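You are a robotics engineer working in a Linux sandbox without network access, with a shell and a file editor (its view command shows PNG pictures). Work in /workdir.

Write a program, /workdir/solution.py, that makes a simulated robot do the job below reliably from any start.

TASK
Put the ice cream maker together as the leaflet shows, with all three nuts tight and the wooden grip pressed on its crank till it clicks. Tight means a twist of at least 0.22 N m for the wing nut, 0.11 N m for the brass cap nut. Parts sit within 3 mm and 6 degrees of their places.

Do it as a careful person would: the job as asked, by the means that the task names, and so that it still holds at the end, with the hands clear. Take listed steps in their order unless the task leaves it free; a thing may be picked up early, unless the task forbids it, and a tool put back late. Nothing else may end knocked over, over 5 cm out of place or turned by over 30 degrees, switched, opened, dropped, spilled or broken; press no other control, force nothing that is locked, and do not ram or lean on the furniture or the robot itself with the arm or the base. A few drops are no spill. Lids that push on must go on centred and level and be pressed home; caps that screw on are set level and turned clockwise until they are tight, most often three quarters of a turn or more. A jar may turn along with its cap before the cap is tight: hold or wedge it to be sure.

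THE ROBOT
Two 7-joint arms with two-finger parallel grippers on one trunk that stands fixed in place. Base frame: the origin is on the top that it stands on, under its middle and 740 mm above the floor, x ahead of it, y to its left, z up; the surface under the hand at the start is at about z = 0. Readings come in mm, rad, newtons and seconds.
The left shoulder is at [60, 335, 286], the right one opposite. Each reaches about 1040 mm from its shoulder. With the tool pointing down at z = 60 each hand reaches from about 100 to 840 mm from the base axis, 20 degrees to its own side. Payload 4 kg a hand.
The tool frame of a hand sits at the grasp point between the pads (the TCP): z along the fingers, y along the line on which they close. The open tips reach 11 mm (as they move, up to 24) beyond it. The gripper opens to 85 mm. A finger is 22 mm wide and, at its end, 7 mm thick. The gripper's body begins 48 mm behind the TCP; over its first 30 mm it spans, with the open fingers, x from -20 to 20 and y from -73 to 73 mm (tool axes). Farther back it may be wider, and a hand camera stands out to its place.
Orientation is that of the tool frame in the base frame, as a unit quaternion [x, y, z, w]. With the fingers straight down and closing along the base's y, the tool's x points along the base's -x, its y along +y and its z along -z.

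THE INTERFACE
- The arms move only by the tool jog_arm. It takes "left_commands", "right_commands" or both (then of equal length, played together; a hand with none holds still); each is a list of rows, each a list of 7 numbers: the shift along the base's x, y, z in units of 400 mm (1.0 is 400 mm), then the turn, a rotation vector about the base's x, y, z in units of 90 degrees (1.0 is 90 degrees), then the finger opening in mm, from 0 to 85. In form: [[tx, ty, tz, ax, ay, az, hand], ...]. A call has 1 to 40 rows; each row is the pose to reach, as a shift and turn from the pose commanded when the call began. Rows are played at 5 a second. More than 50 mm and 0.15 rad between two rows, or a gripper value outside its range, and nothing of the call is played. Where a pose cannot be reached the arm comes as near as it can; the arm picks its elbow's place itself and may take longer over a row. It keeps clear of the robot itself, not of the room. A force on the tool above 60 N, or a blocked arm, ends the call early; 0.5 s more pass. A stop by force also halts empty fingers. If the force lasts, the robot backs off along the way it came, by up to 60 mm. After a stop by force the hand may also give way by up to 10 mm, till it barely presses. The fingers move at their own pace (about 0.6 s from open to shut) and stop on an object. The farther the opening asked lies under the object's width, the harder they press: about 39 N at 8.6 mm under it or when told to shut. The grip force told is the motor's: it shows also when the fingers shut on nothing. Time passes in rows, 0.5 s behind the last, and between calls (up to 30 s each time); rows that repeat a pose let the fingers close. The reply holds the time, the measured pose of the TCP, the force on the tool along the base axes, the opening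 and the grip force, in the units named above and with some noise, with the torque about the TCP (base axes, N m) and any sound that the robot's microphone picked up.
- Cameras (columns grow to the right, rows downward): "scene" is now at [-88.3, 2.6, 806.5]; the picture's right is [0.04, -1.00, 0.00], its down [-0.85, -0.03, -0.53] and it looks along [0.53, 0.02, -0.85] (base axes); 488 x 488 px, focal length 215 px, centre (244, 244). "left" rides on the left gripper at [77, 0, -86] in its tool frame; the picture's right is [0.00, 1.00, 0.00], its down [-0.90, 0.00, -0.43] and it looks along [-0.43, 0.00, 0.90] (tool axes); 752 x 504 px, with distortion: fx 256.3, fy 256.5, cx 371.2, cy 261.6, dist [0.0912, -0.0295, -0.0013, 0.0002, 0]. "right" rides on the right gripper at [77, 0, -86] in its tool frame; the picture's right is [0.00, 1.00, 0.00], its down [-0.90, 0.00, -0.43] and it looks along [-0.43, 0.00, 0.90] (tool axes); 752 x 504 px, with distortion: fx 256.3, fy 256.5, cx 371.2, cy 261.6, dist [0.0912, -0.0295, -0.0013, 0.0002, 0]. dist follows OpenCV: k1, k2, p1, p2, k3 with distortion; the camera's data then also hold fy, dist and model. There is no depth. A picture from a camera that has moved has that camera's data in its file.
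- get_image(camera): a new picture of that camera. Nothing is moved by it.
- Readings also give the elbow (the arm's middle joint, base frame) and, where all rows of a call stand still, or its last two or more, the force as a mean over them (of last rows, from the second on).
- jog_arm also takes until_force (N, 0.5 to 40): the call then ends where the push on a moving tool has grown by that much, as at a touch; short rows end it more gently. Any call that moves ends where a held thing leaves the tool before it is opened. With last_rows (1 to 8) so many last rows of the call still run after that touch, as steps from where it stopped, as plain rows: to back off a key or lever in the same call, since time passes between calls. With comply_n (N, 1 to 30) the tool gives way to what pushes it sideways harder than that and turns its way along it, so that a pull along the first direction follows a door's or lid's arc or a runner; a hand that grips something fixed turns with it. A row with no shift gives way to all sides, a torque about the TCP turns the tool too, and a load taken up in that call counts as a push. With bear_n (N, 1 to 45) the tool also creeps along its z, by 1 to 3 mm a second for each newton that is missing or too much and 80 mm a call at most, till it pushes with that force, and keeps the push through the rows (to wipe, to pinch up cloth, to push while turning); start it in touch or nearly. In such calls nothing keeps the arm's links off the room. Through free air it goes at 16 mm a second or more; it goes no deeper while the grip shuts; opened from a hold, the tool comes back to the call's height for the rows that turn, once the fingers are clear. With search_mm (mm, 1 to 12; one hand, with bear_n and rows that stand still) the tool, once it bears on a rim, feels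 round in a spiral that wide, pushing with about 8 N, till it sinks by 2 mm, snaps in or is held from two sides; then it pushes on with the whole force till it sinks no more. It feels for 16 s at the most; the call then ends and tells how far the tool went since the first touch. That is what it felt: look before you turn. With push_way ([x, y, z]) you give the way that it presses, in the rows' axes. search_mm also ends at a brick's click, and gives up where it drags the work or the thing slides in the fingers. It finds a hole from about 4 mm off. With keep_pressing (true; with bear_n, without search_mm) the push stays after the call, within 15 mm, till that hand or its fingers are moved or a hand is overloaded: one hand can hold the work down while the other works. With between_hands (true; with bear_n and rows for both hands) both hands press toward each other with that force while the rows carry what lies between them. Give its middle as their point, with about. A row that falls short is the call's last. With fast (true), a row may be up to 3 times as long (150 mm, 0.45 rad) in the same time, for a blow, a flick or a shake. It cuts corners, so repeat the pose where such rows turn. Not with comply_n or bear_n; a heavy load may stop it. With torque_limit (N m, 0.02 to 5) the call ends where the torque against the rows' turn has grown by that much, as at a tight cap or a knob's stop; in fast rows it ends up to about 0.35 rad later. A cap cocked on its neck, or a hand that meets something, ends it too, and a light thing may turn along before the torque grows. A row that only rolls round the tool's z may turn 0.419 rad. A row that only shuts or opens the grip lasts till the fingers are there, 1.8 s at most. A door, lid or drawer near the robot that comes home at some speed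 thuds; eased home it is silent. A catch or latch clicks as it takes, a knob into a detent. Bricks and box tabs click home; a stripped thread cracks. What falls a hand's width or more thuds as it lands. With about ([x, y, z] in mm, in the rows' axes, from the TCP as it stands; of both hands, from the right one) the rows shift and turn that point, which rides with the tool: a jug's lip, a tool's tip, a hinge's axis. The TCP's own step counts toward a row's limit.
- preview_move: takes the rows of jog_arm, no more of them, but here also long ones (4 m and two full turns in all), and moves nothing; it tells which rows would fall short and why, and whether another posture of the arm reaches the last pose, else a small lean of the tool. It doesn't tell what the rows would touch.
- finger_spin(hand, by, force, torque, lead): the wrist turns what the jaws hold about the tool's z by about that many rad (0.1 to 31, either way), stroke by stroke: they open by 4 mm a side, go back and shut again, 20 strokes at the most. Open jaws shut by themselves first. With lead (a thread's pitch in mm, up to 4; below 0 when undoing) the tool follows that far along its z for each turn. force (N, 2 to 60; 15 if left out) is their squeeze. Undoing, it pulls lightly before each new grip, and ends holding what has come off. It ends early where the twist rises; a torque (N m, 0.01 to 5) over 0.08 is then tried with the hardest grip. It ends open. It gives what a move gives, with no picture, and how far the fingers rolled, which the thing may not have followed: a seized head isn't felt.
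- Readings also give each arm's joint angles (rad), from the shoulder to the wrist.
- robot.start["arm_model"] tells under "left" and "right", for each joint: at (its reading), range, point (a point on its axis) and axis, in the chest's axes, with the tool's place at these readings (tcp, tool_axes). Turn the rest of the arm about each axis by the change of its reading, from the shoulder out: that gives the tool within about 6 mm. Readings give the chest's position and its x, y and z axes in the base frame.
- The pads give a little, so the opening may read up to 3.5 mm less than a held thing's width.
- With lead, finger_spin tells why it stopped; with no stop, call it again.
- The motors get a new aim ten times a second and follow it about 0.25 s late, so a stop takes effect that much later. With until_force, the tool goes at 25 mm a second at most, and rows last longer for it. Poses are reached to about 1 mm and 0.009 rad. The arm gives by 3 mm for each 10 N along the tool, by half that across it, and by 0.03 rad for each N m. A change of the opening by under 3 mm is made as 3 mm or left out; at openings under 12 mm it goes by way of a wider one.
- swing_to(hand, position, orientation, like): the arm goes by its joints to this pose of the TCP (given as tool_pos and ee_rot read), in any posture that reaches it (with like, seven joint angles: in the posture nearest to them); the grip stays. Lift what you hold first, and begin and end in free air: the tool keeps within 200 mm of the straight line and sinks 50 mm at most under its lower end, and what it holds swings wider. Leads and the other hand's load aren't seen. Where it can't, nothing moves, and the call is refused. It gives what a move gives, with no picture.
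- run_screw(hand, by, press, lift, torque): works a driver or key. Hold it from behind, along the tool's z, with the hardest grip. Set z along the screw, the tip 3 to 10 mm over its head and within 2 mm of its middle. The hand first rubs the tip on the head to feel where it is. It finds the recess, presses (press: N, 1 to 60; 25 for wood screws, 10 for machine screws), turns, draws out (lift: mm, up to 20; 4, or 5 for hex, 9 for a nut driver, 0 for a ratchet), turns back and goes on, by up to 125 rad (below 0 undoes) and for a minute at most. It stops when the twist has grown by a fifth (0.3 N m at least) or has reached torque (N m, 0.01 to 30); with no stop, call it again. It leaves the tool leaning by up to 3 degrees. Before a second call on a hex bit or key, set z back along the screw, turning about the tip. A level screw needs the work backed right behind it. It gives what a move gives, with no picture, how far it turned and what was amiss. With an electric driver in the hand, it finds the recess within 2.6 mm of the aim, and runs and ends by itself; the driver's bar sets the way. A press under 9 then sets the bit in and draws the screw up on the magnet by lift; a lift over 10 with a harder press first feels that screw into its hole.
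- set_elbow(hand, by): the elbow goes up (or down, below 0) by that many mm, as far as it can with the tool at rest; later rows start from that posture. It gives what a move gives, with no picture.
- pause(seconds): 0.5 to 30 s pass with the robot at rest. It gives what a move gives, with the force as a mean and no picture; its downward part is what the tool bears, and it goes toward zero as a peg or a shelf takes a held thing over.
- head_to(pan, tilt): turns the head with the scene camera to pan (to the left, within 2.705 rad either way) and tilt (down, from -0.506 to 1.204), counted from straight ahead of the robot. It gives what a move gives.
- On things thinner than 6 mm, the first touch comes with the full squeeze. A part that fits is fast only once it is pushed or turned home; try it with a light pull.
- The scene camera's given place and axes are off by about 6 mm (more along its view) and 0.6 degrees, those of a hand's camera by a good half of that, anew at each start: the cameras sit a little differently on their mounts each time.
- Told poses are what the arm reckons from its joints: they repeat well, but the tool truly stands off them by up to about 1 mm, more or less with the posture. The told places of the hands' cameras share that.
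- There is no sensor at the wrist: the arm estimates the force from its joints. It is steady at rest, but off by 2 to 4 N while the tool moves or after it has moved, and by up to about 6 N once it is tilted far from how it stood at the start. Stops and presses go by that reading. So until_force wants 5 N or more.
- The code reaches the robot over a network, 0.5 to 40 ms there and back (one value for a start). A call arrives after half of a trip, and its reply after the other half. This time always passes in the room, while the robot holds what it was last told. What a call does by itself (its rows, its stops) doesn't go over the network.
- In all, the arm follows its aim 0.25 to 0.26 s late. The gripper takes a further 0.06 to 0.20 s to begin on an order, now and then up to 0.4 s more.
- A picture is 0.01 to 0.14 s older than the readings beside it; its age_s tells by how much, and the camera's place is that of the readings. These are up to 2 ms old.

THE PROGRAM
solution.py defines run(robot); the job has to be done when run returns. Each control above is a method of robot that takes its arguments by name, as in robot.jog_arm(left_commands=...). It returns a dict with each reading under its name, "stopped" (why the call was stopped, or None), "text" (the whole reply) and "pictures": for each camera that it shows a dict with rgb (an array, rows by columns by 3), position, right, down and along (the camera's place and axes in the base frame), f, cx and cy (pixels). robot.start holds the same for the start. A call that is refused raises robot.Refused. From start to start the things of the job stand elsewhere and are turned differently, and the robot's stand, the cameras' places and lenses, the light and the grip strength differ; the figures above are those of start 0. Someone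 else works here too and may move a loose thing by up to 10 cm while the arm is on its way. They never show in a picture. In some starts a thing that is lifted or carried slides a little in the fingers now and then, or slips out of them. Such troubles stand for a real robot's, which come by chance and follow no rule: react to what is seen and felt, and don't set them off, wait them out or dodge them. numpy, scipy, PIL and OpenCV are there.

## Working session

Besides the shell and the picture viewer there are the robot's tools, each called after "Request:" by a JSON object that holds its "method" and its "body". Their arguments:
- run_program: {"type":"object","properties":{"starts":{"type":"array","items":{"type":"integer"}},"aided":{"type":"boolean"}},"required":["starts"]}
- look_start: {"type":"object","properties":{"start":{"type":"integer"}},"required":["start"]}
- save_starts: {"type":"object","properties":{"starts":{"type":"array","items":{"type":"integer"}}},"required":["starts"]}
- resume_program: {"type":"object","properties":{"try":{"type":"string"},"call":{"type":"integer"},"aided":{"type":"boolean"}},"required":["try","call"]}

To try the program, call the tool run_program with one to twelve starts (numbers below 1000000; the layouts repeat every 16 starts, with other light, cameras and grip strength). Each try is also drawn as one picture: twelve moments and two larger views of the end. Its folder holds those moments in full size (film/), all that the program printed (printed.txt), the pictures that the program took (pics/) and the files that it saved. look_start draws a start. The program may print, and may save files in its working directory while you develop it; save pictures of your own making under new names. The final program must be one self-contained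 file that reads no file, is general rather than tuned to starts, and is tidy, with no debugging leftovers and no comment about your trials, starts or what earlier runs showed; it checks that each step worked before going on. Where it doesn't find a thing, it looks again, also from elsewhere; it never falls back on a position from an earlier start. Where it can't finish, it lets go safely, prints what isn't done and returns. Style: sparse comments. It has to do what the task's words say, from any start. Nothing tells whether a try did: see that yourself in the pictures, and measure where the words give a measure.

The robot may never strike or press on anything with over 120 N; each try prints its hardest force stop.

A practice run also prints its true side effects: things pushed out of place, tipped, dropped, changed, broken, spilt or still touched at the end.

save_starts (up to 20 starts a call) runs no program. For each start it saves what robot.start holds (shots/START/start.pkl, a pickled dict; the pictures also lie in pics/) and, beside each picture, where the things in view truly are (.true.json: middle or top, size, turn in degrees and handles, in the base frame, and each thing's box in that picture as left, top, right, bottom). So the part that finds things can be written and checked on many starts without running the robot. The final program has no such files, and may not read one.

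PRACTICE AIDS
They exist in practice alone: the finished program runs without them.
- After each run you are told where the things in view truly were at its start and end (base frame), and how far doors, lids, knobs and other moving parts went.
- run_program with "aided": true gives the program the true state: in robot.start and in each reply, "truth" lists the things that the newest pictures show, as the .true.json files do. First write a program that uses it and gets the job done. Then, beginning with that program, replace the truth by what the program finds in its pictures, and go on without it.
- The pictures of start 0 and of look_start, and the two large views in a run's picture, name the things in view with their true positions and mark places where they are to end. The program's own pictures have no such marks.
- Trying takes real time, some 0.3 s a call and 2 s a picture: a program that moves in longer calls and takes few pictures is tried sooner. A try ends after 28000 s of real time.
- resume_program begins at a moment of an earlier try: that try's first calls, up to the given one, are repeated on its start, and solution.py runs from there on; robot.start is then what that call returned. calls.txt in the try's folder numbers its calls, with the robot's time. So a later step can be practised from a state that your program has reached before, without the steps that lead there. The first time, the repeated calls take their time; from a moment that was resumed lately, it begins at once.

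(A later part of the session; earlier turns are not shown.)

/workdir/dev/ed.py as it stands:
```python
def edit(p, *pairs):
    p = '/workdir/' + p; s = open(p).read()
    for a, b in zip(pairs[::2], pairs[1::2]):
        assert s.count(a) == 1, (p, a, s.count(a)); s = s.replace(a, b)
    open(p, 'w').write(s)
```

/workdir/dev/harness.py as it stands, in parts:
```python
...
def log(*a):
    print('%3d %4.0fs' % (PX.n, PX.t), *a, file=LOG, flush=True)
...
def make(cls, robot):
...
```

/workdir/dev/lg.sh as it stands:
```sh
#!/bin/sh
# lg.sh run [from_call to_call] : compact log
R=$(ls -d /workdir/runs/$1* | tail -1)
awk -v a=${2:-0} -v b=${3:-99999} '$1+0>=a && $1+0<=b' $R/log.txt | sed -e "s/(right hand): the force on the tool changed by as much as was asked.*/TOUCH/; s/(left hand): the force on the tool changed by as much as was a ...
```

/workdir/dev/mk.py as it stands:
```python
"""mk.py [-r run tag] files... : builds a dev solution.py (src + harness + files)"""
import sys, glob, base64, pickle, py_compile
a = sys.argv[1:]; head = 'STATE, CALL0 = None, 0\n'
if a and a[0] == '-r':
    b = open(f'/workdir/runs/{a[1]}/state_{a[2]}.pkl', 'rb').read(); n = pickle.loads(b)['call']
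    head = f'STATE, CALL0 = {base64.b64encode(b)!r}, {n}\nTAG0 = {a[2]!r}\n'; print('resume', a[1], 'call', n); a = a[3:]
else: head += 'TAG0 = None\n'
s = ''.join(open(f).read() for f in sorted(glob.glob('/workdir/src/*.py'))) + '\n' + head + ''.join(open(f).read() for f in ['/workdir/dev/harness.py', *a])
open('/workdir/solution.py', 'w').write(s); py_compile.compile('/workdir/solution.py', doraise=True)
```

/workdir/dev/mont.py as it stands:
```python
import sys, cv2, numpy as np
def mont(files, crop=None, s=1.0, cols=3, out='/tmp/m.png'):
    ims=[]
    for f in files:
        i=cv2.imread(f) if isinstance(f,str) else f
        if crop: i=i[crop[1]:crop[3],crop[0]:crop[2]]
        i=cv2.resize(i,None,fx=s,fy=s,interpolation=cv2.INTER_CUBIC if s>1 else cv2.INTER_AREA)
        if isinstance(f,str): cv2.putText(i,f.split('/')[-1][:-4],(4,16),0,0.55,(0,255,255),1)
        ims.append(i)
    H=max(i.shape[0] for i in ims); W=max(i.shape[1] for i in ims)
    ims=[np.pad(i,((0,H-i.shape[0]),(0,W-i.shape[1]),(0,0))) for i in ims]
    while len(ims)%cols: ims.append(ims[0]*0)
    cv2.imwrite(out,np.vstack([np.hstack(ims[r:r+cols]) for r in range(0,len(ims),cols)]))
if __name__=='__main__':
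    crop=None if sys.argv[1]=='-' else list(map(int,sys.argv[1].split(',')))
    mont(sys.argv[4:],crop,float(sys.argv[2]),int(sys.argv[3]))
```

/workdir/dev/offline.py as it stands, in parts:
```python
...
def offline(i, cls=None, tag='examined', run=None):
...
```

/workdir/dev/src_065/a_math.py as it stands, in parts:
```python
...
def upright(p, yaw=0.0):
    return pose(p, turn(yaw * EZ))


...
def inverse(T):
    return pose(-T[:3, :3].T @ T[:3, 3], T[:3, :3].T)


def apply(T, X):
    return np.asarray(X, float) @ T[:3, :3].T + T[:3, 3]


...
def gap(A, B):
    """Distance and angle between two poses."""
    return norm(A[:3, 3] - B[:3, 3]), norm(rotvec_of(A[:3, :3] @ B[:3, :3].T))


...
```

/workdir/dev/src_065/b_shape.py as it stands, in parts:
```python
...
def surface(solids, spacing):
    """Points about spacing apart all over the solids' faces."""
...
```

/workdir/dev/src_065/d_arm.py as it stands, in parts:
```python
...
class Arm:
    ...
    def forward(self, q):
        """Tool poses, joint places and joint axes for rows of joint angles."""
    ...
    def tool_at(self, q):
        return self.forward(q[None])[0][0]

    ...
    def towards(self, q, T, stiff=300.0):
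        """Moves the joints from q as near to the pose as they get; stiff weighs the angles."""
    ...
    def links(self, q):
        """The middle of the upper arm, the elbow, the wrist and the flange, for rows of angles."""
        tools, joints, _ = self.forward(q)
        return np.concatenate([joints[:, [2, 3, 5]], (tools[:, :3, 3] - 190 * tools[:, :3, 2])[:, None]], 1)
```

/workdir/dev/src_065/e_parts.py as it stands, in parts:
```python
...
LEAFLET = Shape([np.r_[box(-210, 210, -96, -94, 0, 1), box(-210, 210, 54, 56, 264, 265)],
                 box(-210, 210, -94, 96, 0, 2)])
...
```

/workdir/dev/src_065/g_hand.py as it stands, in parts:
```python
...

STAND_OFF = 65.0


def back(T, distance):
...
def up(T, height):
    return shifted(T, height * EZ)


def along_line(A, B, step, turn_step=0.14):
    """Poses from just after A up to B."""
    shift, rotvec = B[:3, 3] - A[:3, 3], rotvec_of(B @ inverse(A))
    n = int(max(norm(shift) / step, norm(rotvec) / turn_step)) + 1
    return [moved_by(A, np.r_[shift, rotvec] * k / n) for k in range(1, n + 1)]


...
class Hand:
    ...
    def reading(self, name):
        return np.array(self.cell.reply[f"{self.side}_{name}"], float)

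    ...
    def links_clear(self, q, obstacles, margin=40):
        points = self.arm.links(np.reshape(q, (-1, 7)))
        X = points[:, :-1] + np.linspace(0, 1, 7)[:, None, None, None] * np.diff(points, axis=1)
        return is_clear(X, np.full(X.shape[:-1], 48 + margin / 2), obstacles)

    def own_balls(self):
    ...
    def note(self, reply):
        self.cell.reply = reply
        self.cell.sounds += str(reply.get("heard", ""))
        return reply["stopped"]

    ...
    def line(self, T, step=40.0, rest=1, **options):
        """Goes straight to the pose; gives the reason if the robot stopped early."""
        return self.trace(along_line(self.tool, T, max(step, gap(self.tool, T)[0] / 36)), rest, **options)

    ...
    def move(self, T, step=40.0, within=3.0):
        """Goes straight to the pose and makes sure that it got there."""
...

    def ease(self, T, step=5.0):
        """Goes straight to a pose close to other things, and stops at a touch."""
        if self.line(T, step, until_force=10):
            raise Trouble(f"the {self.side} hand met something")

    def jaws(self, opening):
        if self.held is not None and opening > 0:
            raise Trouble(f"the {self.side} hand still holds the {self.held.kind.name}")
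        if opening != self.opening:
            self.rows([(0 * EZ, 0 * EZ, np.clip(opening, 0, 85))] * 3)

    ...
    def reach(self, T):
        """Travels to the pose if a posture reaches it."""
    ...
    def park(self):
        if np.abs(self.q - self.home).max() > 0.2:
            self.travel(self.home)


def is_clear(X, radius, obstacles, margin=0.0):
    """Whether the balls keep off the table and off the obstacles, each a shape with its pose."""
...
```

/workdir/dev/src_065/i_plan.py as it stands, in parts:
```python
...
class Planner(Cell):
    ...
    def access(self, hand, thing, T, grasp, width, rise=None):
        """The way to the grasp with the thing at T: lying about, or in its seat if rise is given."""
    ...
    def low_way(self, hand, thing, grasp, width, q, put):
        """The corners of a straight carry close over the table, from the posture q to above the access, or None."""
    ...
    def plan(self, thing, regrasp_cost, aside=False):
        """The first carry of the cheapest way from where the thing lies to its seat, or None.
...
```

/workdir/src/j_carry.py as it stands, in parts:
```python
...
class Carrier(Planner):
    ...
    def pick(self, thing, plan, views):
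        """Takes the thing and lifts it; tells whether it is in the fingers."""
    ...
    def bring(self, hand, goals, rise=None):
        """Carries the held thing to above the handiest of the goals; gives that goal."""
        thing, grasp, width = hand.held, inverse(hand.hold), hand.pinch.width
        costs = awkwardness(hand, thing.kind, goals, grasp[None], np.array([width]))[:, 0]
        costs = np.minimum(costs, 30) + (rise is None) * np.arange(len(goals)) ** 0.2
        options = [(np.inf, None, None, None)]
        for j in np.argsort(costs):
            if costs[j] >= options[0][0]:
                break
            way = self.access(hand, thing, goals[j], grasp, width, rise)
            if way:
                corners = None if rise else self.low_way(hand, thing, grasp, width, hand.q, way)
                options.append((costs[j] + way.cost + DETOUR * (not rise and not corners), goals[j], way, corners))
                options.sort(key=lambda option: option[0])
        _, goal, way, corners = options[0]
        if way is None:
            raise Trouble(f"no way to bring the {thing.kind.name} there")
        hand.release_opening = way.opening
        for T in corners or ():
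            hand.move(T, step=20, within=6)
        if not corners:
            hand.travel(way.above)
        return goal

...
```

```bash
cd /workdir && W=200 sh dev/lg.sh 071_start276 345 378 | head -70; echo; W=200 sh dev/lg.sh 071_start1005 215 241 | head -50; echo; W=200 sh dev/lg.sh 071_start1036 835 856 | head -40
```

```text
349 826s study wing nut -> [1] [507.5 143.7 8.6] z[-0.963 0.271 -0. ] yaw -105.7 like 0.83 
352 832s study wing nut -> [2] [507.1 143.1 8.6] z[-0.96 0.279 -0. ] yaw -106.2 like 0.80 0.86 (1.8s)
352 832s plan wing nut -> [5] right cost 6.5 lean 30/-0 pinch [ 0. 0. 17.] w38 at [ 3.5 0. 18.6] [410. 150. 0.] yaw -150.0 
361 858s close_in wing nut -> True low 0.0 
362 861s jog_arm r uf8 [484.9, 149.3, 26.8] F [-0.7, -0.6, -0.4] Mz -0.07 w 58.1 
367 867s check_hold -> . wing nut pinch at [ 3.6 -0.1 18.8] axis [ 0.875 -0.005 -0.485] w 38.9 sup 0.83 
367 867s pick wing nut -> True 
368 871s NEAR right jog_arm link (np.int64(0), np.int64(8)) 59 [-0.04, 1.34, -0.95, 1.46, -0.2, 0.73, 1.88]
368 871s jog_arm r {} [419.8, 134.0, 74.5] F [1.0, -0.3, -1.2] Mz 0.06 w 38.9 {'the right upper arm leant on something, up to 16 N': ''}
368 871s bring -> [410. 150. 0.] yaw -150.0 LOW q [-0. 1.3 -1. 1.5 -0.2 0.7 1.9] 
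369 871s jog_arm r {} [419.8, 133.9, 74.4] F [1.1, -0.3, -1.3] Mz 0.07 w 38.9 {'the right upper arm leant on something, up to 16 N': ''}
370 871s check_hold -> . wing nut pinch at [ 3.6 -0. 18.8] axis [ 0.875 -0.008 -0.485] w 38.9 sup 0.89 
371 873s jog_arm r {} [419.4, 134.6, 67.7] F [0.7, -0.3, -1.7] Mz 0.13 w 38.9 {'the right upper arm leant on something, up to 20 N': ''}
372 875s NEAR right jog_arm link (np.int64(0), np.int64(8)) 52 [-0.03, 1.41, -0.93, 1.44, -0.18, 0.7, 1.91]
372 875s jog_arm r uf8 [418.8, 135.1, 34.8] F [1.4, -1.0, -1.4] Mz 0.23 w 38.9 {'the right upper arm leant on something, up to 54 N': '', 'hardest press of base, trunk or arm so far': '54 N'}
373 878s NEAR right jog_arm link (np.int64(0), np.int64(8)) 54 [-0.03, 1.4, -0.93, 1.42, -0.17, 0.72, 1.91]
373 878s jog_arm r uf6 [425.2, 134.0, 41.5] F [1.1, -1.2, -1.5] Mz 0.09 w 38.9 row 11 (right hand): the arm was blocked (upper arm on something outside); the commanded pose is now the measu {'the righ
374 880s jog_arm r {} [427.1, 134.0, 43.7] F [1.8, 0.9, -1.6] Mz 0.27 w 58.3 {'the right upper arm leant on something, up to 47 N': '', 'hardest press of base, trunk or arm so far': '71 N'}
375 881s NEAR right jog_arm link (np.int64(0), np.int64(8)) 56 [-0.13, 1.33, -0.94, 1.41, -0.16, 0.84, 1.9]
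375 881s jog_arm r {} [453.0, 85.1, 75.0] F [0.6, 1.1, -1.1] Mz 0.15 w 58.3 {'the right upper arm leant on something, up to 43 N': '', 'hardest press of base, trunk or arm so far': '71 N'}
376 883s NEAR right jog_arm link (np.int64(0), np.int64(7)) 77 [-0.15, 1.14, -1.0, 1.42, -0.21, 0.94, 1.77]
376 883s jog_arm r {} [451.8, 84.8, 184.0] F [0.6, -0.5, -1.9] Mz -0.01 w 58.3 {'the right upper arm leant on something, up to 15 N': '', 'hardest press of base, trunk or arm so far': '71 N'}
377 885s swing_to r {} [426.2, 92.7, 123.1] F [0.2, 0.5, -1.4] Mz 0.1 w 58.3 {'hardest press of base, trunk or arm so far': '71 N'}
378 887s swing_to r {} [441.0, 105.9, 204.3] F [-0.5, -0.6, -1.5] Mz -0.06 w 58.3 {'hardest press of base, trunk or arm so far': '71 N'}

216 462s study wing nut -> [2] [551.9 85.5 8.5] z[-0.771 0.636 -0. ] yaw -129.5 like 0.77 0.69 (2.0s)
216 462s plan wing nut -> [5] right cost 6.6 lean 30/0 pinch [ 0. 0. 17.] w38 at [ 3.5 0. 18.6] [215. 165. 8.] yaw -105.0 
226 481s close_in wing nut -> True low -0.0 
227 484s jog_arm r uf8 [535.1, 100.7, 26.4] F [-2.0, -1.3, -1.2] Mz 0.35 w 58.0 
232 489s check_hold -> . wing nut pinch at [ 4.2 0.1 18.6] axis [ 0.871 0.005 -0.491] w 38.8 sup 0.83 
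232 489s pick wing nut -> True 
233 493s NEAR right jog_arm link (np.int64(0), np.int64(10)) 76 [0.4, 1.33, -0.84, 1.2, -0.13, 1.27, 2.05]
233 493s bring -> [215. 165. 8.] yaw -105.0 LOW q [ 0.4 1.3 -0.8 1.2 -0.1 1.3 2.1] 
235 494s check_hold -> . wing nut pinch at [ 4.1 0.1 18.6] axis [ 0.87 0.003 -0.492] w 38.8 sup 0.88 
237 497s NEAR right jog_arm link (np.int64(0), np.int64(11)) 70 [0.42, 1.4, -0.82, 1.17, -0.11, 1.26, 2.08]
237 497s jog_arm r uf8 [232.1, 160.5, 40.4] F [0.2, 1.9, -1.1] Mz 0.19 w 38.8 
238 500s NEAR right jog_arm link (np.int64(0), np.int64(11)) 69 [0.43, 1.42, -0.81, 1.16, -0.1, 1.26, 2.09]
238 500s jog_arm r uf6 [233.2, 160.7, 30.9] F [-0.2, 1.8, -1.2] Mz 0.23 w 38.8 {'the right upper arm leant on something, up to 8 N': ''}
239 501s jog_arm r {} [233.3, 160.7, 30.4] F [-0.2, 1.6, -0.8] Mz 0.2 w 58.8 {'the right upper arm leant on something, up to 9 N': ''}
240 503s NEAR right jog_arm link (np.int64(0), np.int64(11)) 67 [0.39, 1.4, -0.81, 1.02, -0.09, 1.44, 2.08]
240 503s jog_arm r {} [287.6, 146.3, 62.7] F [-0.7, 1.0, -2.2] Mz 0.0 w 58.8 {'the right upper arm leant on something, up to 10 N': ''}

840 2123s study grip -> [1] [ 665.9 -359.8 10. ] z[ 0.444 -0.892 0.087] yaw 26.5 like 0.88 
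843 2131s study grip -> [2] [ 664.9 -359.3 10. ] z[ 0.444 -0.892 0.088] yaw 26.5 like 0.87 0.87 (1.9s)
843 2131s plan grip -> [5] right cost 7.9 lean 25/0 pinch [ 0. 0. 38.] w26 at [ 6.5 0. 17.3] [ 515. -390. 0.] yaw -15.0 (3.7s)
845 2144s NEAR right swing_to link (np.int64(0), np.int64(10)) 60 [-0.28, 1.33, 0.03, 0.28, -0.35, 1.82, -0.85]
848 2146s NEAR right jog_arm link (np.int64(0), np.int64(9)) 64 [-0.27, 1.3, 0.02, 0.49, -0.35, 1.66, -0.81]
851 2148s close_in grip -> True low -0.0 
852 2150s NEAR right jog_arm link (np.int64(0), np.int64(9)) 64 [-0.26, 1.29, 0.02, 0.57, -0.34, 1.58, -0.79]
852 2150s jog_arm r uf8 [683.9, -394.6, 31.2] F [-0.6, 1.1, -1.7] Mz 0.31 w 46.0 
854 2154s NEAR right jog_arm link (np.int64(0), np.int64(8)) 70 [-0.26, 1.24, 0.02, 0.53, -0.34, 1.67, -0.82]
856 2154s check_hold -> . grip pinch at [ 5.5 -0.1 17.2] axis [ 0.868 -0.01 -0.497] w 25.8 sup 0.90 
856 2154s pick grip -> True 
```

```bash
cd /workdir && cat dev/lib.py | head -40; grep -n "=====" runs/071_start276/log.txt runs/071_start1005/log.txt | cut -c1-100; cat > /tmp/t2.py <<'E'
exec(open('/workdir/dev/offline.py').read())
np.set_printoptions(precision=2, suppress=True)
for n, tag in ((1005, 's4'), (276, 's4'), (276, 's5'), (1005, 's5')):
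    c = offline(n, Job, tag, glob.glob(f'/workdir/runs/071_start{n}')[0])
    for t in c.wing_nuts:
        if t.built_in: continue
        p = c.plan(t, 3)
        if p is None or p.goals is None: print(n, tag, t.T[:3,3], 'direct' if p else None); continue
        h = p.hand; pick = c.access(h, t, t.T, p.grasp, p.pinch.width); put = c.access(h, t, p.goals[0], p.grasp, p.pinch.width)
        print(n, tag, t.T[:3,3], h.side, p.goals[0][:3,3], 'pick', pick.above, 'put', put.above)
        corners = c.low_way(h, t, p.grasp, p.pinch.width, pick.above, put)
        q = pick.above
        for corner in [*(corners or []), put.tool]:
            for T in along_line(h.arm.tool_at(q), corner, 40, 0.2): q = h.arm.towards(q, T)
            print('     ', q)
E
python3 /tmp/t2.py
```

```text
import glob, pickle, json, sys, os, time
for _f in sorted(glob.glob(os.environ.get('SRC', '/workdir/src') + '/*.py')):
    exec(compile(open(_f).read(), _f, 'exec'))
sys.path.insert(0, '/workdir/dev')
from mont import mont
np.set_printoptions(precision=2, suppress=True, linewidth=200)

def draw(view, items, crop=None, s=3, others=(), half=None, raw=False):
    if crop is None and half:
        c = view.project(apply(items[0][1], (items[0][0].points.max(0)+items[0][0].points.min(0))/2)); crop = [int(c[0]-half), int(c[1]-half), int(c[0]+half), int(c[1]+half)]
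    if crop is None: crop = [0, 0, *view.size]
    M = np.array([[s, 0, -s*crop[0]+(s-1)/2], [0, s, -s*crop[1]+(s-1)/2]], float)
    im = cv2.warpAffine(view.rgb[..., ::-1], M, (int(s*(crop[2]-crop[0])), int(s*(crop[3]-crop[1]))), flags=cv2.INTER_CUBIC)
    if raw: return im
    for k, (shape, T) in enumerate(items):
        X, uv, n = view.contour(shape, T, others, step=max(1.0, 5/s))
        for u in uv @ M[:, :2].T + M[:, 2]:
            cv2.circle(im, tuple((u*16).astype(int).tolist()), 14, [(255,255,0),(255,0,255),(0,255,255),(0,0,255)][k%4], -1, cv2.LINE_AA, 4)
    return im

_m = {}
def loadv(run, name, hand=None):
    z = pickle.load(open(f'/workdir/runs/{run}/{name}.pkl', 'rb')); p = z['pic']; r = z['read']
    cam = told_camera(p)
    h = hand or min(HANDS, key=lambda h: norm(cam[:3, 3] - r[h + '_tool_pos']))
    if (run, h) not in _m:
        vs = []
        for f in sorted(glob.glob(f'/workdir/runs/{run}/pics/*_{h}.png'))[:5]:
            q = json.load(open(f[:-3] + 'json')); q['rgb'] = cv2.imread(f)[..., ::-1].copy(); vs.append(View(q, np.eye(4)))
        _m[run, h] = finger_mount(vs)
    tool = cam @ inverse(pose([76.8, 0, -86.5 if h == 'left' else -86.95], axes([-0.4305, 0, 0.9025], EY)))
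    return View(p, tool @ _m[run, h], tool, r[h + '_width'])
def free(T0): return near(T0, 30, 1)
def flat(T): return np.r_[T[:2, 2] / 0.002]
def each_solid(shape, T, views, its=(4, 3, 2, 1.5, 1.5)):
    """Fit shift and scale per solid to check dimensions."""
    for i, so in enumerate(shape.solids):
        c = (so.max(0) + so.min(0)) / 2; x = np.r_[0, 0, 0, 0, 0, 0.]; half = (so.max(0) - so.min(0)) / 2
        rest = [(Shape([s for j, s in enumerate(shape.solids) if j != i]), T)] if len(shape.solids) > 1 else []
        for reach in its:
runs/071_start276/log.txt:1:  0    0s ===== 0 finding the parts
runs/071_start276/log.txt:8: 35  124s ===== 1 putting the can in
runs/071_start276/log.txt:27: 67  191s ===== 2 putting the dasher in
runs/071_start276/log.txt:56:118  286s ===== 3 pressing the lid on
runs/071_start276/log.txt:81:163  362s ===== 4 putting the frame on
runs/071_start276/log.txt:104:201  440s ===== 5 tightening wing nut 1
runs/071_start276/log.txt:153:343  817s ===== 6 tightening wing nut 2
runs/071_start276/log.txt:302:488 1304s ===== 7 putting the crank on
runs/071_start276/log.txt:357:533 1387s ===== 8 tightening the cap nut
runs/071_start276/log.txt:451:622 1757s ===== 9 pressing the grip on
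runs/071_start276/log.txt:547:706 1901s ===== 10 turning the crank to the label
runs/071_start1005/log.txt:1:  0    0s ===== 0 finding the parts
runs/071_start1005/log.txt:8: 34  122s ===== 1 putting the can in
runs/071_start1005/log.txt:27: 70  188s ===== 2 putting the dasher in
runs/071_start1005/log.txt:53:114  275s ===== 3 pressing the lid on
runs/071_start1005/log.txt:77:163  372s ===== 4 putting the frame on
runs/071_start1005/log.txt:100:206  442s ===== 5 tightening wing nut 1
runs/071_start1005/log.txt:157:354  818s ===== 6 tightening wing nut 2
runs/071_start1005/log.txt:237:598 1401s ===== 7 putting the crank on
runs/071_start1005/log.txt:260:641 1482s ===== 8 tightening the cap nut
runs/071_start1005/log.txt:301:735 1848s ===== 9 pressing the grip on
runs/071_start1005/log.txt:337:823 2006s ===== 10 turning the crank to the label
1005 s4 [551.71  86.55   9.4 ] right [215. 165.   8.] pick [ 1.09  1.14 -0.01  1.03  0.85  1.3  -2.15] put [ 0.85  0.99  0.01  1.34 -0.72  1.31 -0.73]
      [ 0.43  1.19 -0.88  1.32  0.07  1.13 -1.29]
      [ 0.45  1.27 -0.85  1.32  0.1   1.07 -1.26]
1005 s4 [ 775.89 -541.13   19.22] None
276 s4 [530.81  28.09  11.55] left [ 665. -120.    8.] pick [ 0.2   1.17 -0.    0.9  -0.61  1.59  2.33] put [ 0.95  1.26 -0.01  0.67  0.84  1.26  1.37]
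      [1.15 1.31 0.72 0.69 0.1  1.14 1.62]
      [1.15 1.38 0.71 0.68 0.1  1.09 1.57]
276 s4 [508.11 143.92   9.38] right [470.  90.   0.] pick [ 1.28  1.1  -0.01  1.38  1.28  1.15 -2.48] put [ 0.54  0.81  0.04  1.57 -0.8   0.79 -1.23]
      [ 0.06  1.   -0.83  1.55  0.28  0.64 -2.06]
      [ 0.08  1.08 -0.79  1.57  0.32  0.55 -2.05]
276 s5 [508.11 143.92   9.38] right [410. 150.   0.] pick [ 1.28  1.1  -0.01  1.38  1.28  1.15 -2.48] put [ 0.71  0.78  0.06  1.64 -0.88  0.7  -1.3 ]
      [ 0.22  0.96 -0.8   1.61  0.31  0.52 -2.24]
      [ 0.24  1.04 -0.75  1.63  0.35  0.43 -2.23]
1005 s5 [ 775.89 -541.13   19.22] None
```

```bash
cd /workdir && cp -r src dev/src_071 && cat > /tmp/e1.py <<'E'
exec(open('dev/ed.py').read())
edit('src/d_arm.py', '''        return np.concatenate([joints[:, [2, 3, 5]], (tools[:, :3, 3] - 190 * tools[:, :3, 2])[:, None]], 1)
''', '''        return np.concatenate([joints[:, [2, 3, 5]], (tools[:, :3, 3] - 190 * tools[:, :3, 2])[:, None]], 1)

    def hubs(self, q):
        """Middles of what stands out sideways: the cranked root of the upper arm, and both ends of the elbow."""
        _, joints, ways = self.forward(q)
        root = np.linspace(0.3, 1, 8)[:, None, None] * (joints[:, 2] - self.shoulder) - 28 * ways[:, 1]
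        return np.concatenate([*(self.shoulder + root), *(joints[:, 3] + side * ways[:, 3] for side in (-28, 28))])
''')
edit('src/g_hand.py', '''STAND_OFF = 65.0
''', '''STAND_OFF = 65.0
LEAFLET_SKIN = cKDTree(surface(LEAFLET.solids, 15))
''', '''        return is_clear(X, np.full(X.shape[:-1], 48 + margin / 2), obstacles)
''', '''        return is_clear(X, np.full(X.shape[:-1], 48 + margin / 2), obstacles) and self.leaflet_gap(q) > margin / 2

    def leaflet_gap(self, q):
        """How far the upper arm keeps off the leaflet, which stands close to a shoulder."""
        if self.cell.leaflet.T is None:
            return np.inf
        X = apply(inverse(self.cell.leaflet.T), self.arm.hubs(np.reshape(q, (-1, 7))))
        return LEAFLET_SKIN.query(X, distance_upper_bound=150)[0].min() - 52
''', '''    def ease(self, T, step=5.0):''', '''    def glide(self, T):
        """A long straight move, in legs: the arm may let its elbow sink, which is then raised again."""
        for U in along_line(self.tool, T, 90, 0.4):
            self.move(U, step=20, within=6)
            if self.leaflet_gap(self.q) < 45:
                with contextlib.suppress(self.cell.robot.Refused):
                    self.note(self.cell.robot.set_elbow(hand=self.side, by=120))

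    def ease(self, T, step=5.0):''')
edit('src/j_carry.py', '''            hand.move(T, step=20, within=6)
        if not corners:''', '''            hand.glide(T)
        if not corners:''')
E
python3 /tmp/e1.py; sed -n 1,30p src/a_math.py; cat dev/harness.py | sed -n 1,60p
```

```text
"""Puts the ice cream maker together: can, dasher, lid, frame, wing nuts, crank, cap nut, grip.

Lengths are mm and angles rad. A pose is a 4 x 4 matrix in the base frame.
"""
import functools
import itertools
from typing import NamedTuple

import cv2
import numpy as np
from scipy.ndimage import map_coordinates
from scipy.optimize import least_squares
from scipy.spatial import ConvexHull, cKDTree
from scipy.spatial.transform import Rotation

EX, EY, EZ = np.eye(3)
DEG = np.pi / 180
HANDS = ("left", "right")


class Trouble(Exception):
    """A step did not work."""


# ---------------------------------------------------------------- poses

class Lost(Trouble):
    """A search of the whole table was in vain."""




# ================= dev harness
import base64, pickle, time, traceback
np.set_printoptions(precision=1, suppress=True, linewidth=220)
LOG = open('log.txt', 'w')
class Proxy:
    def __init__(s, robot): s.r, s.start, s.Refused, s.n, s.t, s.job, s.q, s.leaf = robot, robot.start, robot.Refused, CALL0, 0, None, {}, None
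    def __getattr__(s, name):
        def call(**kw):
            try: o = getattr(s.r, name)(**kw)
            except s.Refused as e: log('REFUSED', name, e); raise
            if name == 'swing_to' and (o['stopped'] or np.abs(np.array(kw['like']) - o[kw['hand'] + '_joint angles']).max() > 0.3): log('SWING', o[kw['hand'] + '_joint angles'], np.round(kw['like'], 2).tolist(), np.round(kw['position']))
            s.n += 1; s.t = o.get('time', s.t)
            leaf = [t['centre'] for t in o.get('truth', ()) if 'leaflet' in t['name']]
            if leaf and leaf[0] != getattr(s, 'leaf', None): s.leaf = leaf[0]; log('LEAF', leaf[0])
            if s.job is not None and s.job.leaflet.T is not None and name in ('jog_arm', 'swing_to', 'finger_spin'):
                for h in s.job.hands:
                    q = np.array(o[h.side + '_joint angles'])
                    if norm(q - s.q.get(h.side, 0)) > 0.02:
                        s.q[h.side] = q; P = np.r_[[h.arm.shoulder], h.arm.links(q[None])[0]]; X = P[:-1, None] + np.linspace(0, 1, 15)[:, None] * np.diff(P, axis=0)[:, None]
                        d = cKDTree(apply(s.job.leaflet.T, s.job.leaflet.kind.skin)).query(X)[0]
                        if d.min() < 80: log('NEAR', h.side, name, 'link', np.unravel_index(d.argmin(), d.shape), round(d.min()), np.round(q, 2).tolist())
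            extra = {k: v for k, v in o.items() if not any(x in k for x in ('tool_pos', 'ee_rot', 'wrist_force', '_moment', '_width', 'grasp_force', 'joint', 'elbow', 'chest', 'head', 'truth', 'pictures', 'text', 'time', 'stopped', 'mean force', 'taken', 'stops so far'))}
            if name not in ('get_image', 'preview_move') and (extra or o['stopped'] or len(kw) > 1 and name == 'jog_arm'):
                h = kw.get('hand') or ('left' if 'left_commands' in kw else 'right')
                log('    ', name, h[0], {k: v for k, v in kw.items() if 'commands' not in k and k not in ('position', 'orientation', 'like', 'hand')}, o[h + '_tool_pos'], 'F', o[h + '_wrist_force'], 'Mz', o[h + '_moment'][2], 'w', o[h + '_width'], np.array(o[h + '_joint angles']) if name == 'finger_spin' else '', (o['stopped'] or '').replace('stopped in ', '').replace('the commanded pose now lies on the row', '')[:110], extra or '')
            return o
        return call
def log(*a):
    print('%3d %4.0fs' % (PX.n, PX.t), *a, file=LOG, flush=True)
def fmt(x):
    if isinstance(x, Thing): return x.kind.name
    if isinstance(x, Kind): return x.name
    if isinstance(x, Hand): return x.side
    if isinstance(x, np.ndarray) and x.shape == (4, 4): return '%s z%s yaw %.1f' % (x[:3, 3], np.array2string(x[:3, 2], precision=3), heading(x[:3, 0]) / DEG)
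    if isinstance(x, (float, np.floating)): return '%.2f' % x
    if isinstance(x, (list, tuple)): return '(' + ', '.join(fmt(y) for y in x) + ')' if len(x) < 3 and not any(isinstance(y, View) for y in x) else '[%d]' % len(x)
    if isinstance(x, (bool, np.bool_, int, str)) or x is None: return str(x)
    return '.'
def watch(owner, name, after=None):
    f = owner[name] if isinstance(owner, dict) else getattr(owner, name)
    def g(*a, **k):
        t = time.process_time()
        try: r = f(*a, **k)
        except Trouble as e: log(name, 'TROUBLE', e); raise
        t = time.process_time() - t
        log(name, *[fmt(x) for x in a if isinstance(x, (Thing, Kind))], '->', fmt(r), after(r, *a) or '' if after else '', '(%.1fs)' % t if t > 1.5 else '')
        return r
    if isinstance(owner, dict): owner[name] = g
    else: setattr(owner, name, g)
def snap(view, items, name):
    c = view.project(apply(items[0][1], items[0][0].middle)); half = int(np.clip(view.f[0] * norm(items[0][0].points - items[0][0].middle).max() / norm(apply(items[0][1], items[0][0].middle) - view.eye) * 1.3 + 25, 60, 300)); s = 260 / half
    M = np.array([[s, 0, 260 - s * c[0]], [0, s, 260 - s * c[1]]]); im = cv2.warpAffine(view.rgb[..., ::-1], M, (520, 520), flags=cv2.INTER_CUBIC)
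    for k, (shape, T) in enumerate(items):
        for u in view.contour(shape, T, step=max(1, 7 / s))[1] @ M[:, :2].T + M[:, 2]:
            cv2.circle(im, tuple((u * 16).astype(int).tolist()), 16, [(255, 255, 0), (255, 0, 255), (0, 255, 255)][k % 3], -1, cv2.LINE_AA, 4)
    cv2.imwrite('v%03d_%s.jpg' % (PX.n, name.replace(' ', '')), im)
    pickle.dump((view.picture, view.camera, view.tool, view.tint, [T for _, T in items], getattr(view, 'width', 85)), open('v%03d_%s.pkl' % (PX.n, name.replace(' ', '')), 'wb'))
TRUE = {'pail': 'ice cream pail', 'can': 'cream can', 'dasher': 'dasher', 'lid': 'can lid', 'frame': 'cross frame', 'crank': 'crank arm', 'cap nut': 'brass cap nut', 'grip': 'crank grip', 'wing nut': 'wing nut'}
```

```bash
cd /workdir && cat > /tmp/e2.py <<'E'
exec(open('dev/ed.py').read())
edit('src/a_math.py', 'import functools\n', 'import contextlib\nimport functools\n', '''# ---------------------------------------------------------------- poses

class Lost(Trouble):
    """A search of the whole table was in vain."""

''', '''class Lost(Trouble):
    """A search of the whole table was in vain."""


# ---------------------------------------------------------------- poses
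''')
s = open('dev/harness.py').read()
a = s.index("                        s.q[h.side] = q; P ="); b = s.index("            extra = {")
s = s[:a] + """                        s.q[h.side] = q; d = h.leaflet_gap(q)
                        if d < 45 or name == 'set_elbow' and kw['hand'] == h.side: log('NEAR', h.side, name, 'gap %.0f' % d, np.round(q, 2).tolist(), o[h.side + '_elbow'], o[h.side + '_tool_pos'])
""" + s[b:]
s = s.replace("name in ('jog_arm', 'swing_to', 'finger_spin'):", "name in ('jog_arm', 'swing_to', 'finger_spin', 'set_elbow'):")
open('dev/harness.py', 'w').write(s)
E
python3 /tmp/e2.py; sed -n 18,36p src/a_math.py; cat dev/both.sh; cat dev/tplan.py; cat > /tmp/t3.py <<'E'
exec(open('/workdir/dev/offline.py').read())
for n, qs in ((1005, [[0.4, 1.33, -0.84, 1.2, -0.13, 1.27, 2.05],[0.42, 1.4, -0.82, 1.17, -0.11, 1.26, 2.08],[0.43, 1.42, -0.81, 1.16, -0.1, 1.26, 2.09],[0.39, 1.4, -0.81, 1.02, -0.09, 1.44, 2.08]]), (276, [[-0.04, 1.34, -0.95, 1.46, -0.2, 0.73, 1.88],[-0.03,1.41,-0.93,1.44,0,1,2],[-0.15, 1.14, -1.0, 1.42, -0.21, 0.94, 1.77]]), (1036, [[-0.28,1.33,0.03,0.28,0,1,2]])):
    c = offline(n, Job, 's3', glob.glob(f'/workdir/runs/071_start{n}')[0]); h = c.hands[1]
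    t = time.time(); print(n, [round(h.leaflet_gap(np.array(q))) for q in qs], time.time() - t, h.leaflet_gap(h.home))
E
python3 /tmp/t3.py
```

```text
DEG = np.pi / 180
HANDS = ("left", "right")


class Trouble(Exception):
    """A step did not work."""


class Lost(Trouble):
    """A search of the whole table was in vain."""


# ---------------------------------------------------------------- poses

def norm(v):
    return np.linalg.norm(v, axis=-1)


def unit(v):
cd /workdir; export OMP_NUM_THREADS=1 OPENBLAS_NUM_THREADS=1; (python3 $1 16 17 18 19 20 21 22 23 > /tmp/a.txt 2>&1 & python3 $1 24 25 26 27 28 29 30 31 > /tmp/b.txt 2>&1; wait); cat /tmp/a.txt /tmp/b.txt
exec(open('/workdir/dev/offline.py').read())
def lean_of(G): return between(G[:3, 2], -EZ) / DEG
only = os.environ.get('ONLY', '')
for i in map(int, sys.argv[1:]):
    c = offline(i, Job); out = []
    for t, T in zip(c.things, pickle.load(open('/workdir/dev/settled%d.pkl' % (i > 23), 'rb'))[i]): t.T = T
    if c.pail.T[1, 1] < 0: c.pail.T = c.pail.T @ upright(0, np.pi)
    for t in (c.can, c.dasher, c.lid, c.frame, *c.wing_nuts, c.crank, c.cap, c.grip):
        t0 = time.time(); txt = ''
        try:
            for n in range(5 if only in t.kind.name else 0):
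                p = c.plan(t, 3 + n / 2)
                if p is None:
                    r = c.push_plan(t)
                    if r is None: raise Trouble('')
                    txt += 'PUSH%s l%.0f z%.0f ' % ((r[3] - r[2])[:2, 3].round(), lean_of(r[2]), r[2][2, 3]); t.T = shifted(t.T, (r[3] - r[2])[:3, 3] * 0.9); continue
                A = t.T @ p.grasp
                txt += '%s%.0f/%.0f@%.0f(%.1f)' % (p.hand.side[0], lean_of(A), abs(np.arcsin(A[2, 1])) / DEG, p.pinch.point[2], p.cost)
                if p.goals is None: txt += ' final lean %.0f' % lean_of(p.grasp); break
                t.T = p.goals[0]; txt += '>%s%.0f ' % ('S' if t.T[2, 2] > .9 else 'L', lean_of(t.T @ p.grasp))
        except Trouble as e: txt += ' FAIL'
        if txt: out.append('%s %s%s' % (t.kind.name[:2], txt, ' %.0fs' % (time.time() - t0) if time.time() - t0 > 15 else ''))
        t.T = c.seats(t)[0]; t.built_in = True
    print(i % 16, '|'.join(out), flush=True)
1005 [11, 3, 0, 1] 0.0008420944213867188 inf
276 [0, -9, 25] 0.0006856918334960938 89.76089525985603
1036 [21] 0.00027680397033691406 inf
```

```bash
cd /workdir && python3 dev/mk.py dev/job.py && python3 -c "import ast;ast.parse(open('solution.py').read())" && (sh dev/both.sh dev/tplan.py > /tmp/plan_new.txt; SRC=/workdir/dev/src_071 sh dev/both.sh dev/tplan.py > /tmp/plan_old.txt; diff /tmp/plan_old.txt /tmp/plan_new.txt; grep -c FAIL /tmp/plan_new.txt; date)
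```

```text
1,2c1,2
< 0 ca r0/0@135(0.1) final lean 0|da l30/0@167(4.9) final lean 60|li r0/0@19(0.6) final lean 0|fr r6/0@13(0.1) final lean 6|wi r24/2@8(14.4)>L20 r60/0@17(8.9)>S30 r0/0@9(0.2) final lean 0|wi r0/0@17(10.9)>L0 r30/0@17(6.1)>S60 r0/0@9(0.2) final lean 0|cr r0/0@7(0.6) final lean 0|ca l0/0@10(0.0) final lean 0|gr l13/0@38(8.9)>S72 r0/0@38(0.0) final lean 0
< 1 ca r0/0@135(0.1) final lean 0|da r33/15@167(5.1) final lean 60|li r8/0@19(0.7) final lean 8|fr r6/0@13(0.7) final lean 6|wi r45/0@17(6.5)>S45 r0/0@9(0.3) final lean 0|wi r30/0@17(12.3)>S60 l0/0@9(0.1) final lean 0|cr r0/0@7(0.7) final lean 0|ca r0/0@10(0.1) final lean 0|gr l29/0@38(6.7)>S45 r0/0@38(0.0) final lean 0
---
> 0 ca r0/0@135(0.1) final lean 0|da l30/0@167(4.9) final lean 60|li r0/0@19(0.6) final lean 0|fr r6/0@13(0.1) final lean 6|wi r24/2@8(14.4)>L20 r60/0@17(8.9)>S30 r0/0@9(0.2) final lean 0|wi r0/0@17(10.9)>L0 r45/0@17(6.6)>S45 r0/0@9(0.1) final lean 0|cr r0/0@7(0.6) final lean 0|ca l0/0@10(0.0) final lean 0|gr l13/0@38(8.9)>S72 r0/0@38(0.0) final lean 0
> 1 ca r0/0@135(0.1) final lean 0|da r33/15@167(5.1) final lean 60|li r8/0@19(0.7) final lean 8|fr r6/0@13(0.7) final lean 6|wi r45/0@17(6.5)>S45 r0/0@9(0.3) final lean 0|wi r15/0@17(12.1)>L15 r30/0@17(9.9)>S60 r0/0@9(0.3) final lean 0|cr r0/0@7(0.7) final lean 0|ca r0/0@10(0.1) final lean 0|gr l29/0@38(6.7)>S45 r0/0@38(0.0) final lean 0
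5c5
< 4 ca r0/0@135(0.3) final lean 0|da r42/25@152(7.5) final lean 60|li r8/0@19(0.8) final lean 8|fr r5/1@13(0.2) final lean 6|wi l30/0@17(6.5)>S60 l0/0@9(0.1) final lean 0|wi r30/0@17(6.5)>S60 l0/0@9(0.2) final lean 0|cr r0/0@7(0.7) final lean 0|ca r0/0@10(0.1) final lean 0|gr r40/0@38(5.9)>S45 r0/0@38(0.1) final lean 0
---
> 4 ca r0/0@135(0.3) final lean 0|da r42/25@152(7.5) final lean 60|li r8/0@19(0.8) final lean 8|fr r5/1@13(0.2) final lean 6|wi l30/0@17(6.5)>S60 l0/0@9(0.1) final lean 0|wi r60/0@17(6.6)>S30 l0/0@9(0.2) final lean 0|cr r0/0@7(0.7) final lean 0|ca r0/0@10(0.1) final lean 0|gr r40/0@38(5.9)>S45 r0/0@38(0.1) final lean 0
8c8
< 7 ca r0/0@135(0.1) final lean 0|da l31/1@136(8.9)>L30 l30/0@167(4.2) final lean 60|li r0/0@19(0.6) final lean 0|fr r6/0@13(0.1) final lean 6|wi l0/0@8(11.8)>L0 r30/0@17(7.2)>S60 l0/0@9(0.1) final lean 0|wi l30/0@17(10.0)>S60 l0/0@9(0.1) final lean 0|cr r0/0@7(0.8) final lean 0|ca r0/0@10(0.4) final lean 0|gr l25/0@38(7.5)>S60 r0/0@38(0.1) final lean 0
---
> 7 ca r0/0@135(0.1) final lean 0|da l31/1@136(8.9)>L30 l30/0@167(4.2) final lean 60|li r0/0@19(0.6) final lean 0|fr r6/0@13(0.1) final lean 6|wi l0/0@8(11.8)>L0 r45/0@17(7.0)>S45 r0/0@9(0.1) final lean 0|wi l30/0@17(10.0)>S60 l0/0@9(0.1) final lean 0|cr r0/0@7(0.8) final lean 0|ca r0/0@10(0.4) final lean 0|gr l25/0@38(7.5)>S60 r0/0@38(0.1) final lean 0
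14c14
< 13 ca r0/0@135(0.0) final lean 0|da l36/4@167(3.3) final lean 60|li r0/0@19(0.6) final lean 0|fr r6/0@13(0.2) final lean 6|wi r30/0@17(6.5)>S60 r0/0@9(0.1) final lean 0|wi PUSH[-88. 152.] l0 z36 l0/0@17(11.6)>L37 r30/0@17(7.0)>S60 l0/0@9(0.1) final lean 0|cr r0/0@7(0.6) final lean 0|ca r0/0@10(4.0) final lean 0|gr l40/0@38(7.6)>S45 r0/0@38(0.0) final lean 0
---
> 13 ca r0/0@135(0.0) final lean 0|da l36/4@167(3.3) final lean 60|li r0/0@19(0.6) final lean 0|fr r6/0@13(0.2) final lean 6|wi r60/0@17(6.2)>S30 l0/0@9(0.1) final lean 0|wi PUSH[-88. 152.] l0 z36 l0/0@17(11.6)>L37 r30/0@17(7.0)>S60 l0/0@9(0.1) final lean 0|cr r0/0@7(0.6) final lean 0|ca r0/0@10(4.0) final lean 0|gr l40/0@38(7.6)>S45 r0/0@38(0.0) final lean 0
0
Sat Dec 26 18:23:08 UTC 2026
```

```bash
cd /workdir && cat > /tmp/e3.py <<'E'
exec(open('dev/ed.py').read())
edit('src/g_hand.py', '''    def glide(self, T):
        """A long straight move, in legs: the arm may let its elbow sink, which is then raised again."""
        for U in along_line(self.tool, T, 90, 0.4):
            self.move(U, step=20, within=6)
            if self.leaflet_gap(self.q) < 45:
                with contextlib.suppress(self.cell.robot.Refused):
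                    self.note(self.cell.robot.set_elbow(hand=self.side, by=120))
''', '''    def glide(self, T):
        """A long straight move, in legs; given up if the elbow sinks to the leaflet and cannot be raised."""
        for U in along_line(self.tool, T, 90, 0.4):
            self.move(U, step=20, within=6)
            if self.leaflet_gap(self.q) < 45:
                with contextlib.suppress(self.cell.robot.Refused):
                    self.note(self.cell.robot.set_elbow(hand=self.side, by=120))
                if self.leaflet_gap(self.q) < 20:
                    return False
        return True
''')
edit('src/j_carry.py', '''        for T in corners or ():
            hand.glide(T)
        if not corners:
''', '''        if not (corners and all(hand.glide(T) for T in corners)):
''')
E
python3 /tmp/e3.py; cat dev/mk.py; sed -n 60,120p dev/harness.py; cat > dev/telbow.py <<'E'
def run(robot):
    c = make(Job, robot); PX.job = c; h = c.hands[1]; c.hands[0].park()
    A = up(h.arm.tool_at(np.array([1.28, 1.1, -0.01, 1.38, 1.28, 1.15, -2.48])), 270); B = up(h.arm.tool_at(np.array([0.71, 0.78, 0.06, 1.64, -0.88, 0.7, -1.3])), 270)
    for flip in (0, np.pi):
        h.jaws(40)
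        h.reach(A @ upright(0, flip))
        for raise_it in (0, 1):
            for goal in (B, A):
                for U in along_line(h.tool, goal @ upright(0, flip), 90, 0.4):
                    p = h.arm.towards(h.q, U); h.line(U, step=20); log('leg', np.round(h.q, 2).tolist(), 'pred', np.round(p, 2).tolist(), h.reading('elbow'), gap(h.tool, U))
                    if raise_it:
                        t = PX.t; o = PX.set_elbow(hand='right', by=120); h.note(o); log('  up', np.round(h.q, 2).tolist(), h.reading('elbow'), gap(h.tool, U), PX.t - t, o['stopped'], o['text'][:150].replace('\n', ' '))
E
python3 dev/mk.py dev/telbow.py
```

```text
"""mk.py [-r run tag] files... : builds a dev solution.py (src + harness + files)"""
import sys, glob, base64, pickle, py_compile
a = sys.argv[1:]; head = 'STATE, CALL0 = None, 0\n'
if a and a[0] == '-r':
    b = open(f'/workdir/runs/{a[1]}/state_{a[2]}.pkl', 'rb').read(); n = pickle.loads(b)['call']
    head = f'STATE, CALL0 = {base64.b64encode(b)!r}, {n}\nTAG0 = {a[2]!r}\n'; print('resume', a[1], 'call', n); a = a[3:]
else: head += 'TAG0 = None\n'
s = ''.join(open(f).read() for f in sorted(glob.glob('/workdir/src/*.py'))) + '\n' + head + ''.join(open(f).read() for f in ['/workdir/dev/harness.py', *a])
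open('/workdir/solution.py', 'w').write(s); py_compile.compile('/workdir/solution.py', doraise=True)
def truth(name, cam='scene'):
    if 'truth' in PX.start:
        log('   TRUTH', name, [(t['centre'], t['yaw'], t['tilt'], t['foot_top_z']) for t in PX.get_image(camera=cam)['truth'] if t['name'] == TRUE[name]])
def save_state(job, tag):
    state = dict(things=[(t.T, t.built_in) for t in job.things], table=job.table, hands=[(h.told_mount, h.mount, h.tint, h.opening, None if h.held is None else job.things.index(h.held), h.hold, getattr(h, 'pinch', None) and tuple(h.pinch)) for h in job.hands], start={k: START[k] for k in ('arm_model', 'chest position', 'pictures')}, call=PX.n)
    state['start']['pictures'] = {k: {a: b for a, b in v.items() if a != 'rgb'} for k, v in state['start']['pictures'].items()}
    pickle.dump(state, open('state_%s.pkl' % tag, 'wb')); log('STATE', tag, 'call', PX.n)
def make(cls, robot):
    global PX, START
    PX = Proxy(robot); START = PX.start
    if STATE is None: return cls(PX)
    state = pickle.loads(base64.b64decode(STATE)); START = PX.start = {**PX.start, **state['start']}
    for k in HANDS: START['pictures'][k]['rgb'] = np.zeros((504, 752, 3), np.uint8)
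    job = cls(PX); job.table, job.calibrated = state['table'], True
    for t, x in zip(job.things, state['things']): t.T, t.built_in = x
    for h, x in zip(job.hands, state['hands']):
        h.told_mount, h.mount, h.tint, h.opening, k, h.hold, p = x; h.held = None if k is None else job.things[k]; h.release_opening = p[2] + 20 if p else 85; h.pinch = p and Pinch(*p)
    return job

def _studied(r, c, t, views):
    if t.T is not None: snap(views[-1], [(t.kind.shape, t.T)], t.kind.name); return fmt(t.T) + ' like ' + ' '.join('%.2f' % likeness(t.kind, t.T, [v], c.occluders(t)) for v in views[-3:])
watch(Cell, 'study', _studied)
watch(Cell, 'survey')
watch(Hand, 'route', None) if 0 else None
def _held(r, c, h):
    snap(r, [(h.held.kind.shape, r.tool @ h.hold)], 'hold_' + h.held.kind.name)
    return '%s pinch at %s axis %s w %.1f sup %.2f' % (h.held.kind.name, apply(h.hold, h.pinch.point), np.array2string(h.hold[:3, 2], precision=3), h.width, support(h.held.kind.shape, r.tool @ h.hold, [r]))
watch(Carrier, 'check_hold', _held)
def _planned(p, c, t, *a, **k):
    if p is None: return 'BLOCKED'
    A = t.T @ p.grasp
    return '%s cost %.1f lean %.0f/%.0f pinch %s w%.0f at %s %s' % (p.hand.side, p.cost, between(A[:3, 2], -EZ) / DEG, np.arcsin(A[2, 1]) / DEG, p.pinch.point, p.pinch.width, apply(inverse(p.grasp), p.pinch.point), 'final' if p.goals is None else fmt(p.goals[0]))
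watch(Planner, 'plan', _planned)
watch(Carrier, 'pick')
watch(Carrier, 'close_in', lambda r, c, h, t, v: 'low %.1f' % (t.kind.lowest(t.T) - c.floors(t.middle[None])[0]))
watch(Planner, 'push_plan', lambda r, c, t: r and '%s from %s by %s lean %.0f' % (r[0].side, r[2][:3, 3], (r[3] - r[2])[:3, 3], lean_of(r[2])))
def lean_of(G): return between(G[:3, 2], -EZ) / DEG
def around(T): return np.array([T @ upright(0, a) for a in np.arange(24) * 15 * DEG])
def pic(h, name, items=None):
    v = h.look()
    if items: snap(v, items, name)
    else: cv2.imwrite('v%03d_%s.jpg' % (PX.n, name), v.rgb[..., ::-1])
    return v
```

Request:
{"method": "run_program", "body": {"starts": [276], "aided": true}}

```text
start 276: the program ran to its end; ended at 105 s after 68 calls; force stops 0; side effects: none; picture: runs/072_start276/film.png
truly, at the start (base frame, mm): ice cream pail middle [265.0, -101.0, 104.0], turned -135.0 degrees; cream can middle [104.0, 156.0, 81.0], turned 143.0 degrees; dasher middle [74.0, 75.0, 36.0], turned -109.0 degrees; can lid middle [482.0, -261.0, 21.0], turned 93.0 degrees; cross frame middle [676.0, -249.0, 29.0], turned -134.0 degrees; crank arm middle [574.0, -166.0, 26.0], turned 131.0 degrees; wing nut middle [495.0, 147.0, 8.0], turned -106.0 degrees; wing nut middle [539.0, 37.0, 8.0], turned 132.0 degrees; brass cap nut middle [562.0, -73.0, 18.0], turned 166.0 degrees; crank grip middle [488.0, -43.0, 12.0], turned -89.0 degrees; ice cream parts board middle [592.0, -205.0, 9.0], turned 131.0 degrees; ice cream maker leaflet middle [376.0, -483.0, 133.0], turned 135.0 degrees; ice cream parts board middle [209.0, 180.0, 9.0], turned 135.0 degrees
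truly, at the end (base frame, mm): ice cream pail middle [265.0, -101.0, 104.0], turned -135.0 degrees; cream can middle [104.0, 156.0, 81.0], turned 143.0 degrees; dasher middle [74.0, 75.0, 36.0], turned -109.0 degrees; can lid middle [482.0, -261.0, 21.0], turned 93.0 degrees; cross frame middle [676.0, -249.0, 29.0], turned -134.0 degrees; crank arm middle [574.0, -166.0, 26.0], turned 131.0 degrees; wing nut middle [495.0, 147.0, 8.0], turned -106.0 degrees; wing nut middle [539.0, 37.0, 8.0], turned 132.0 degrees; brass cap nut middle [562.0, -73.0, 18.0], turned 166.0 degrees; crank grip middle [488.0, -43.0, 12.0], turned -89.0 degrees; ice cream parts board middle [209.0, 180.0, 9.0], turned 135.0 degrees
```

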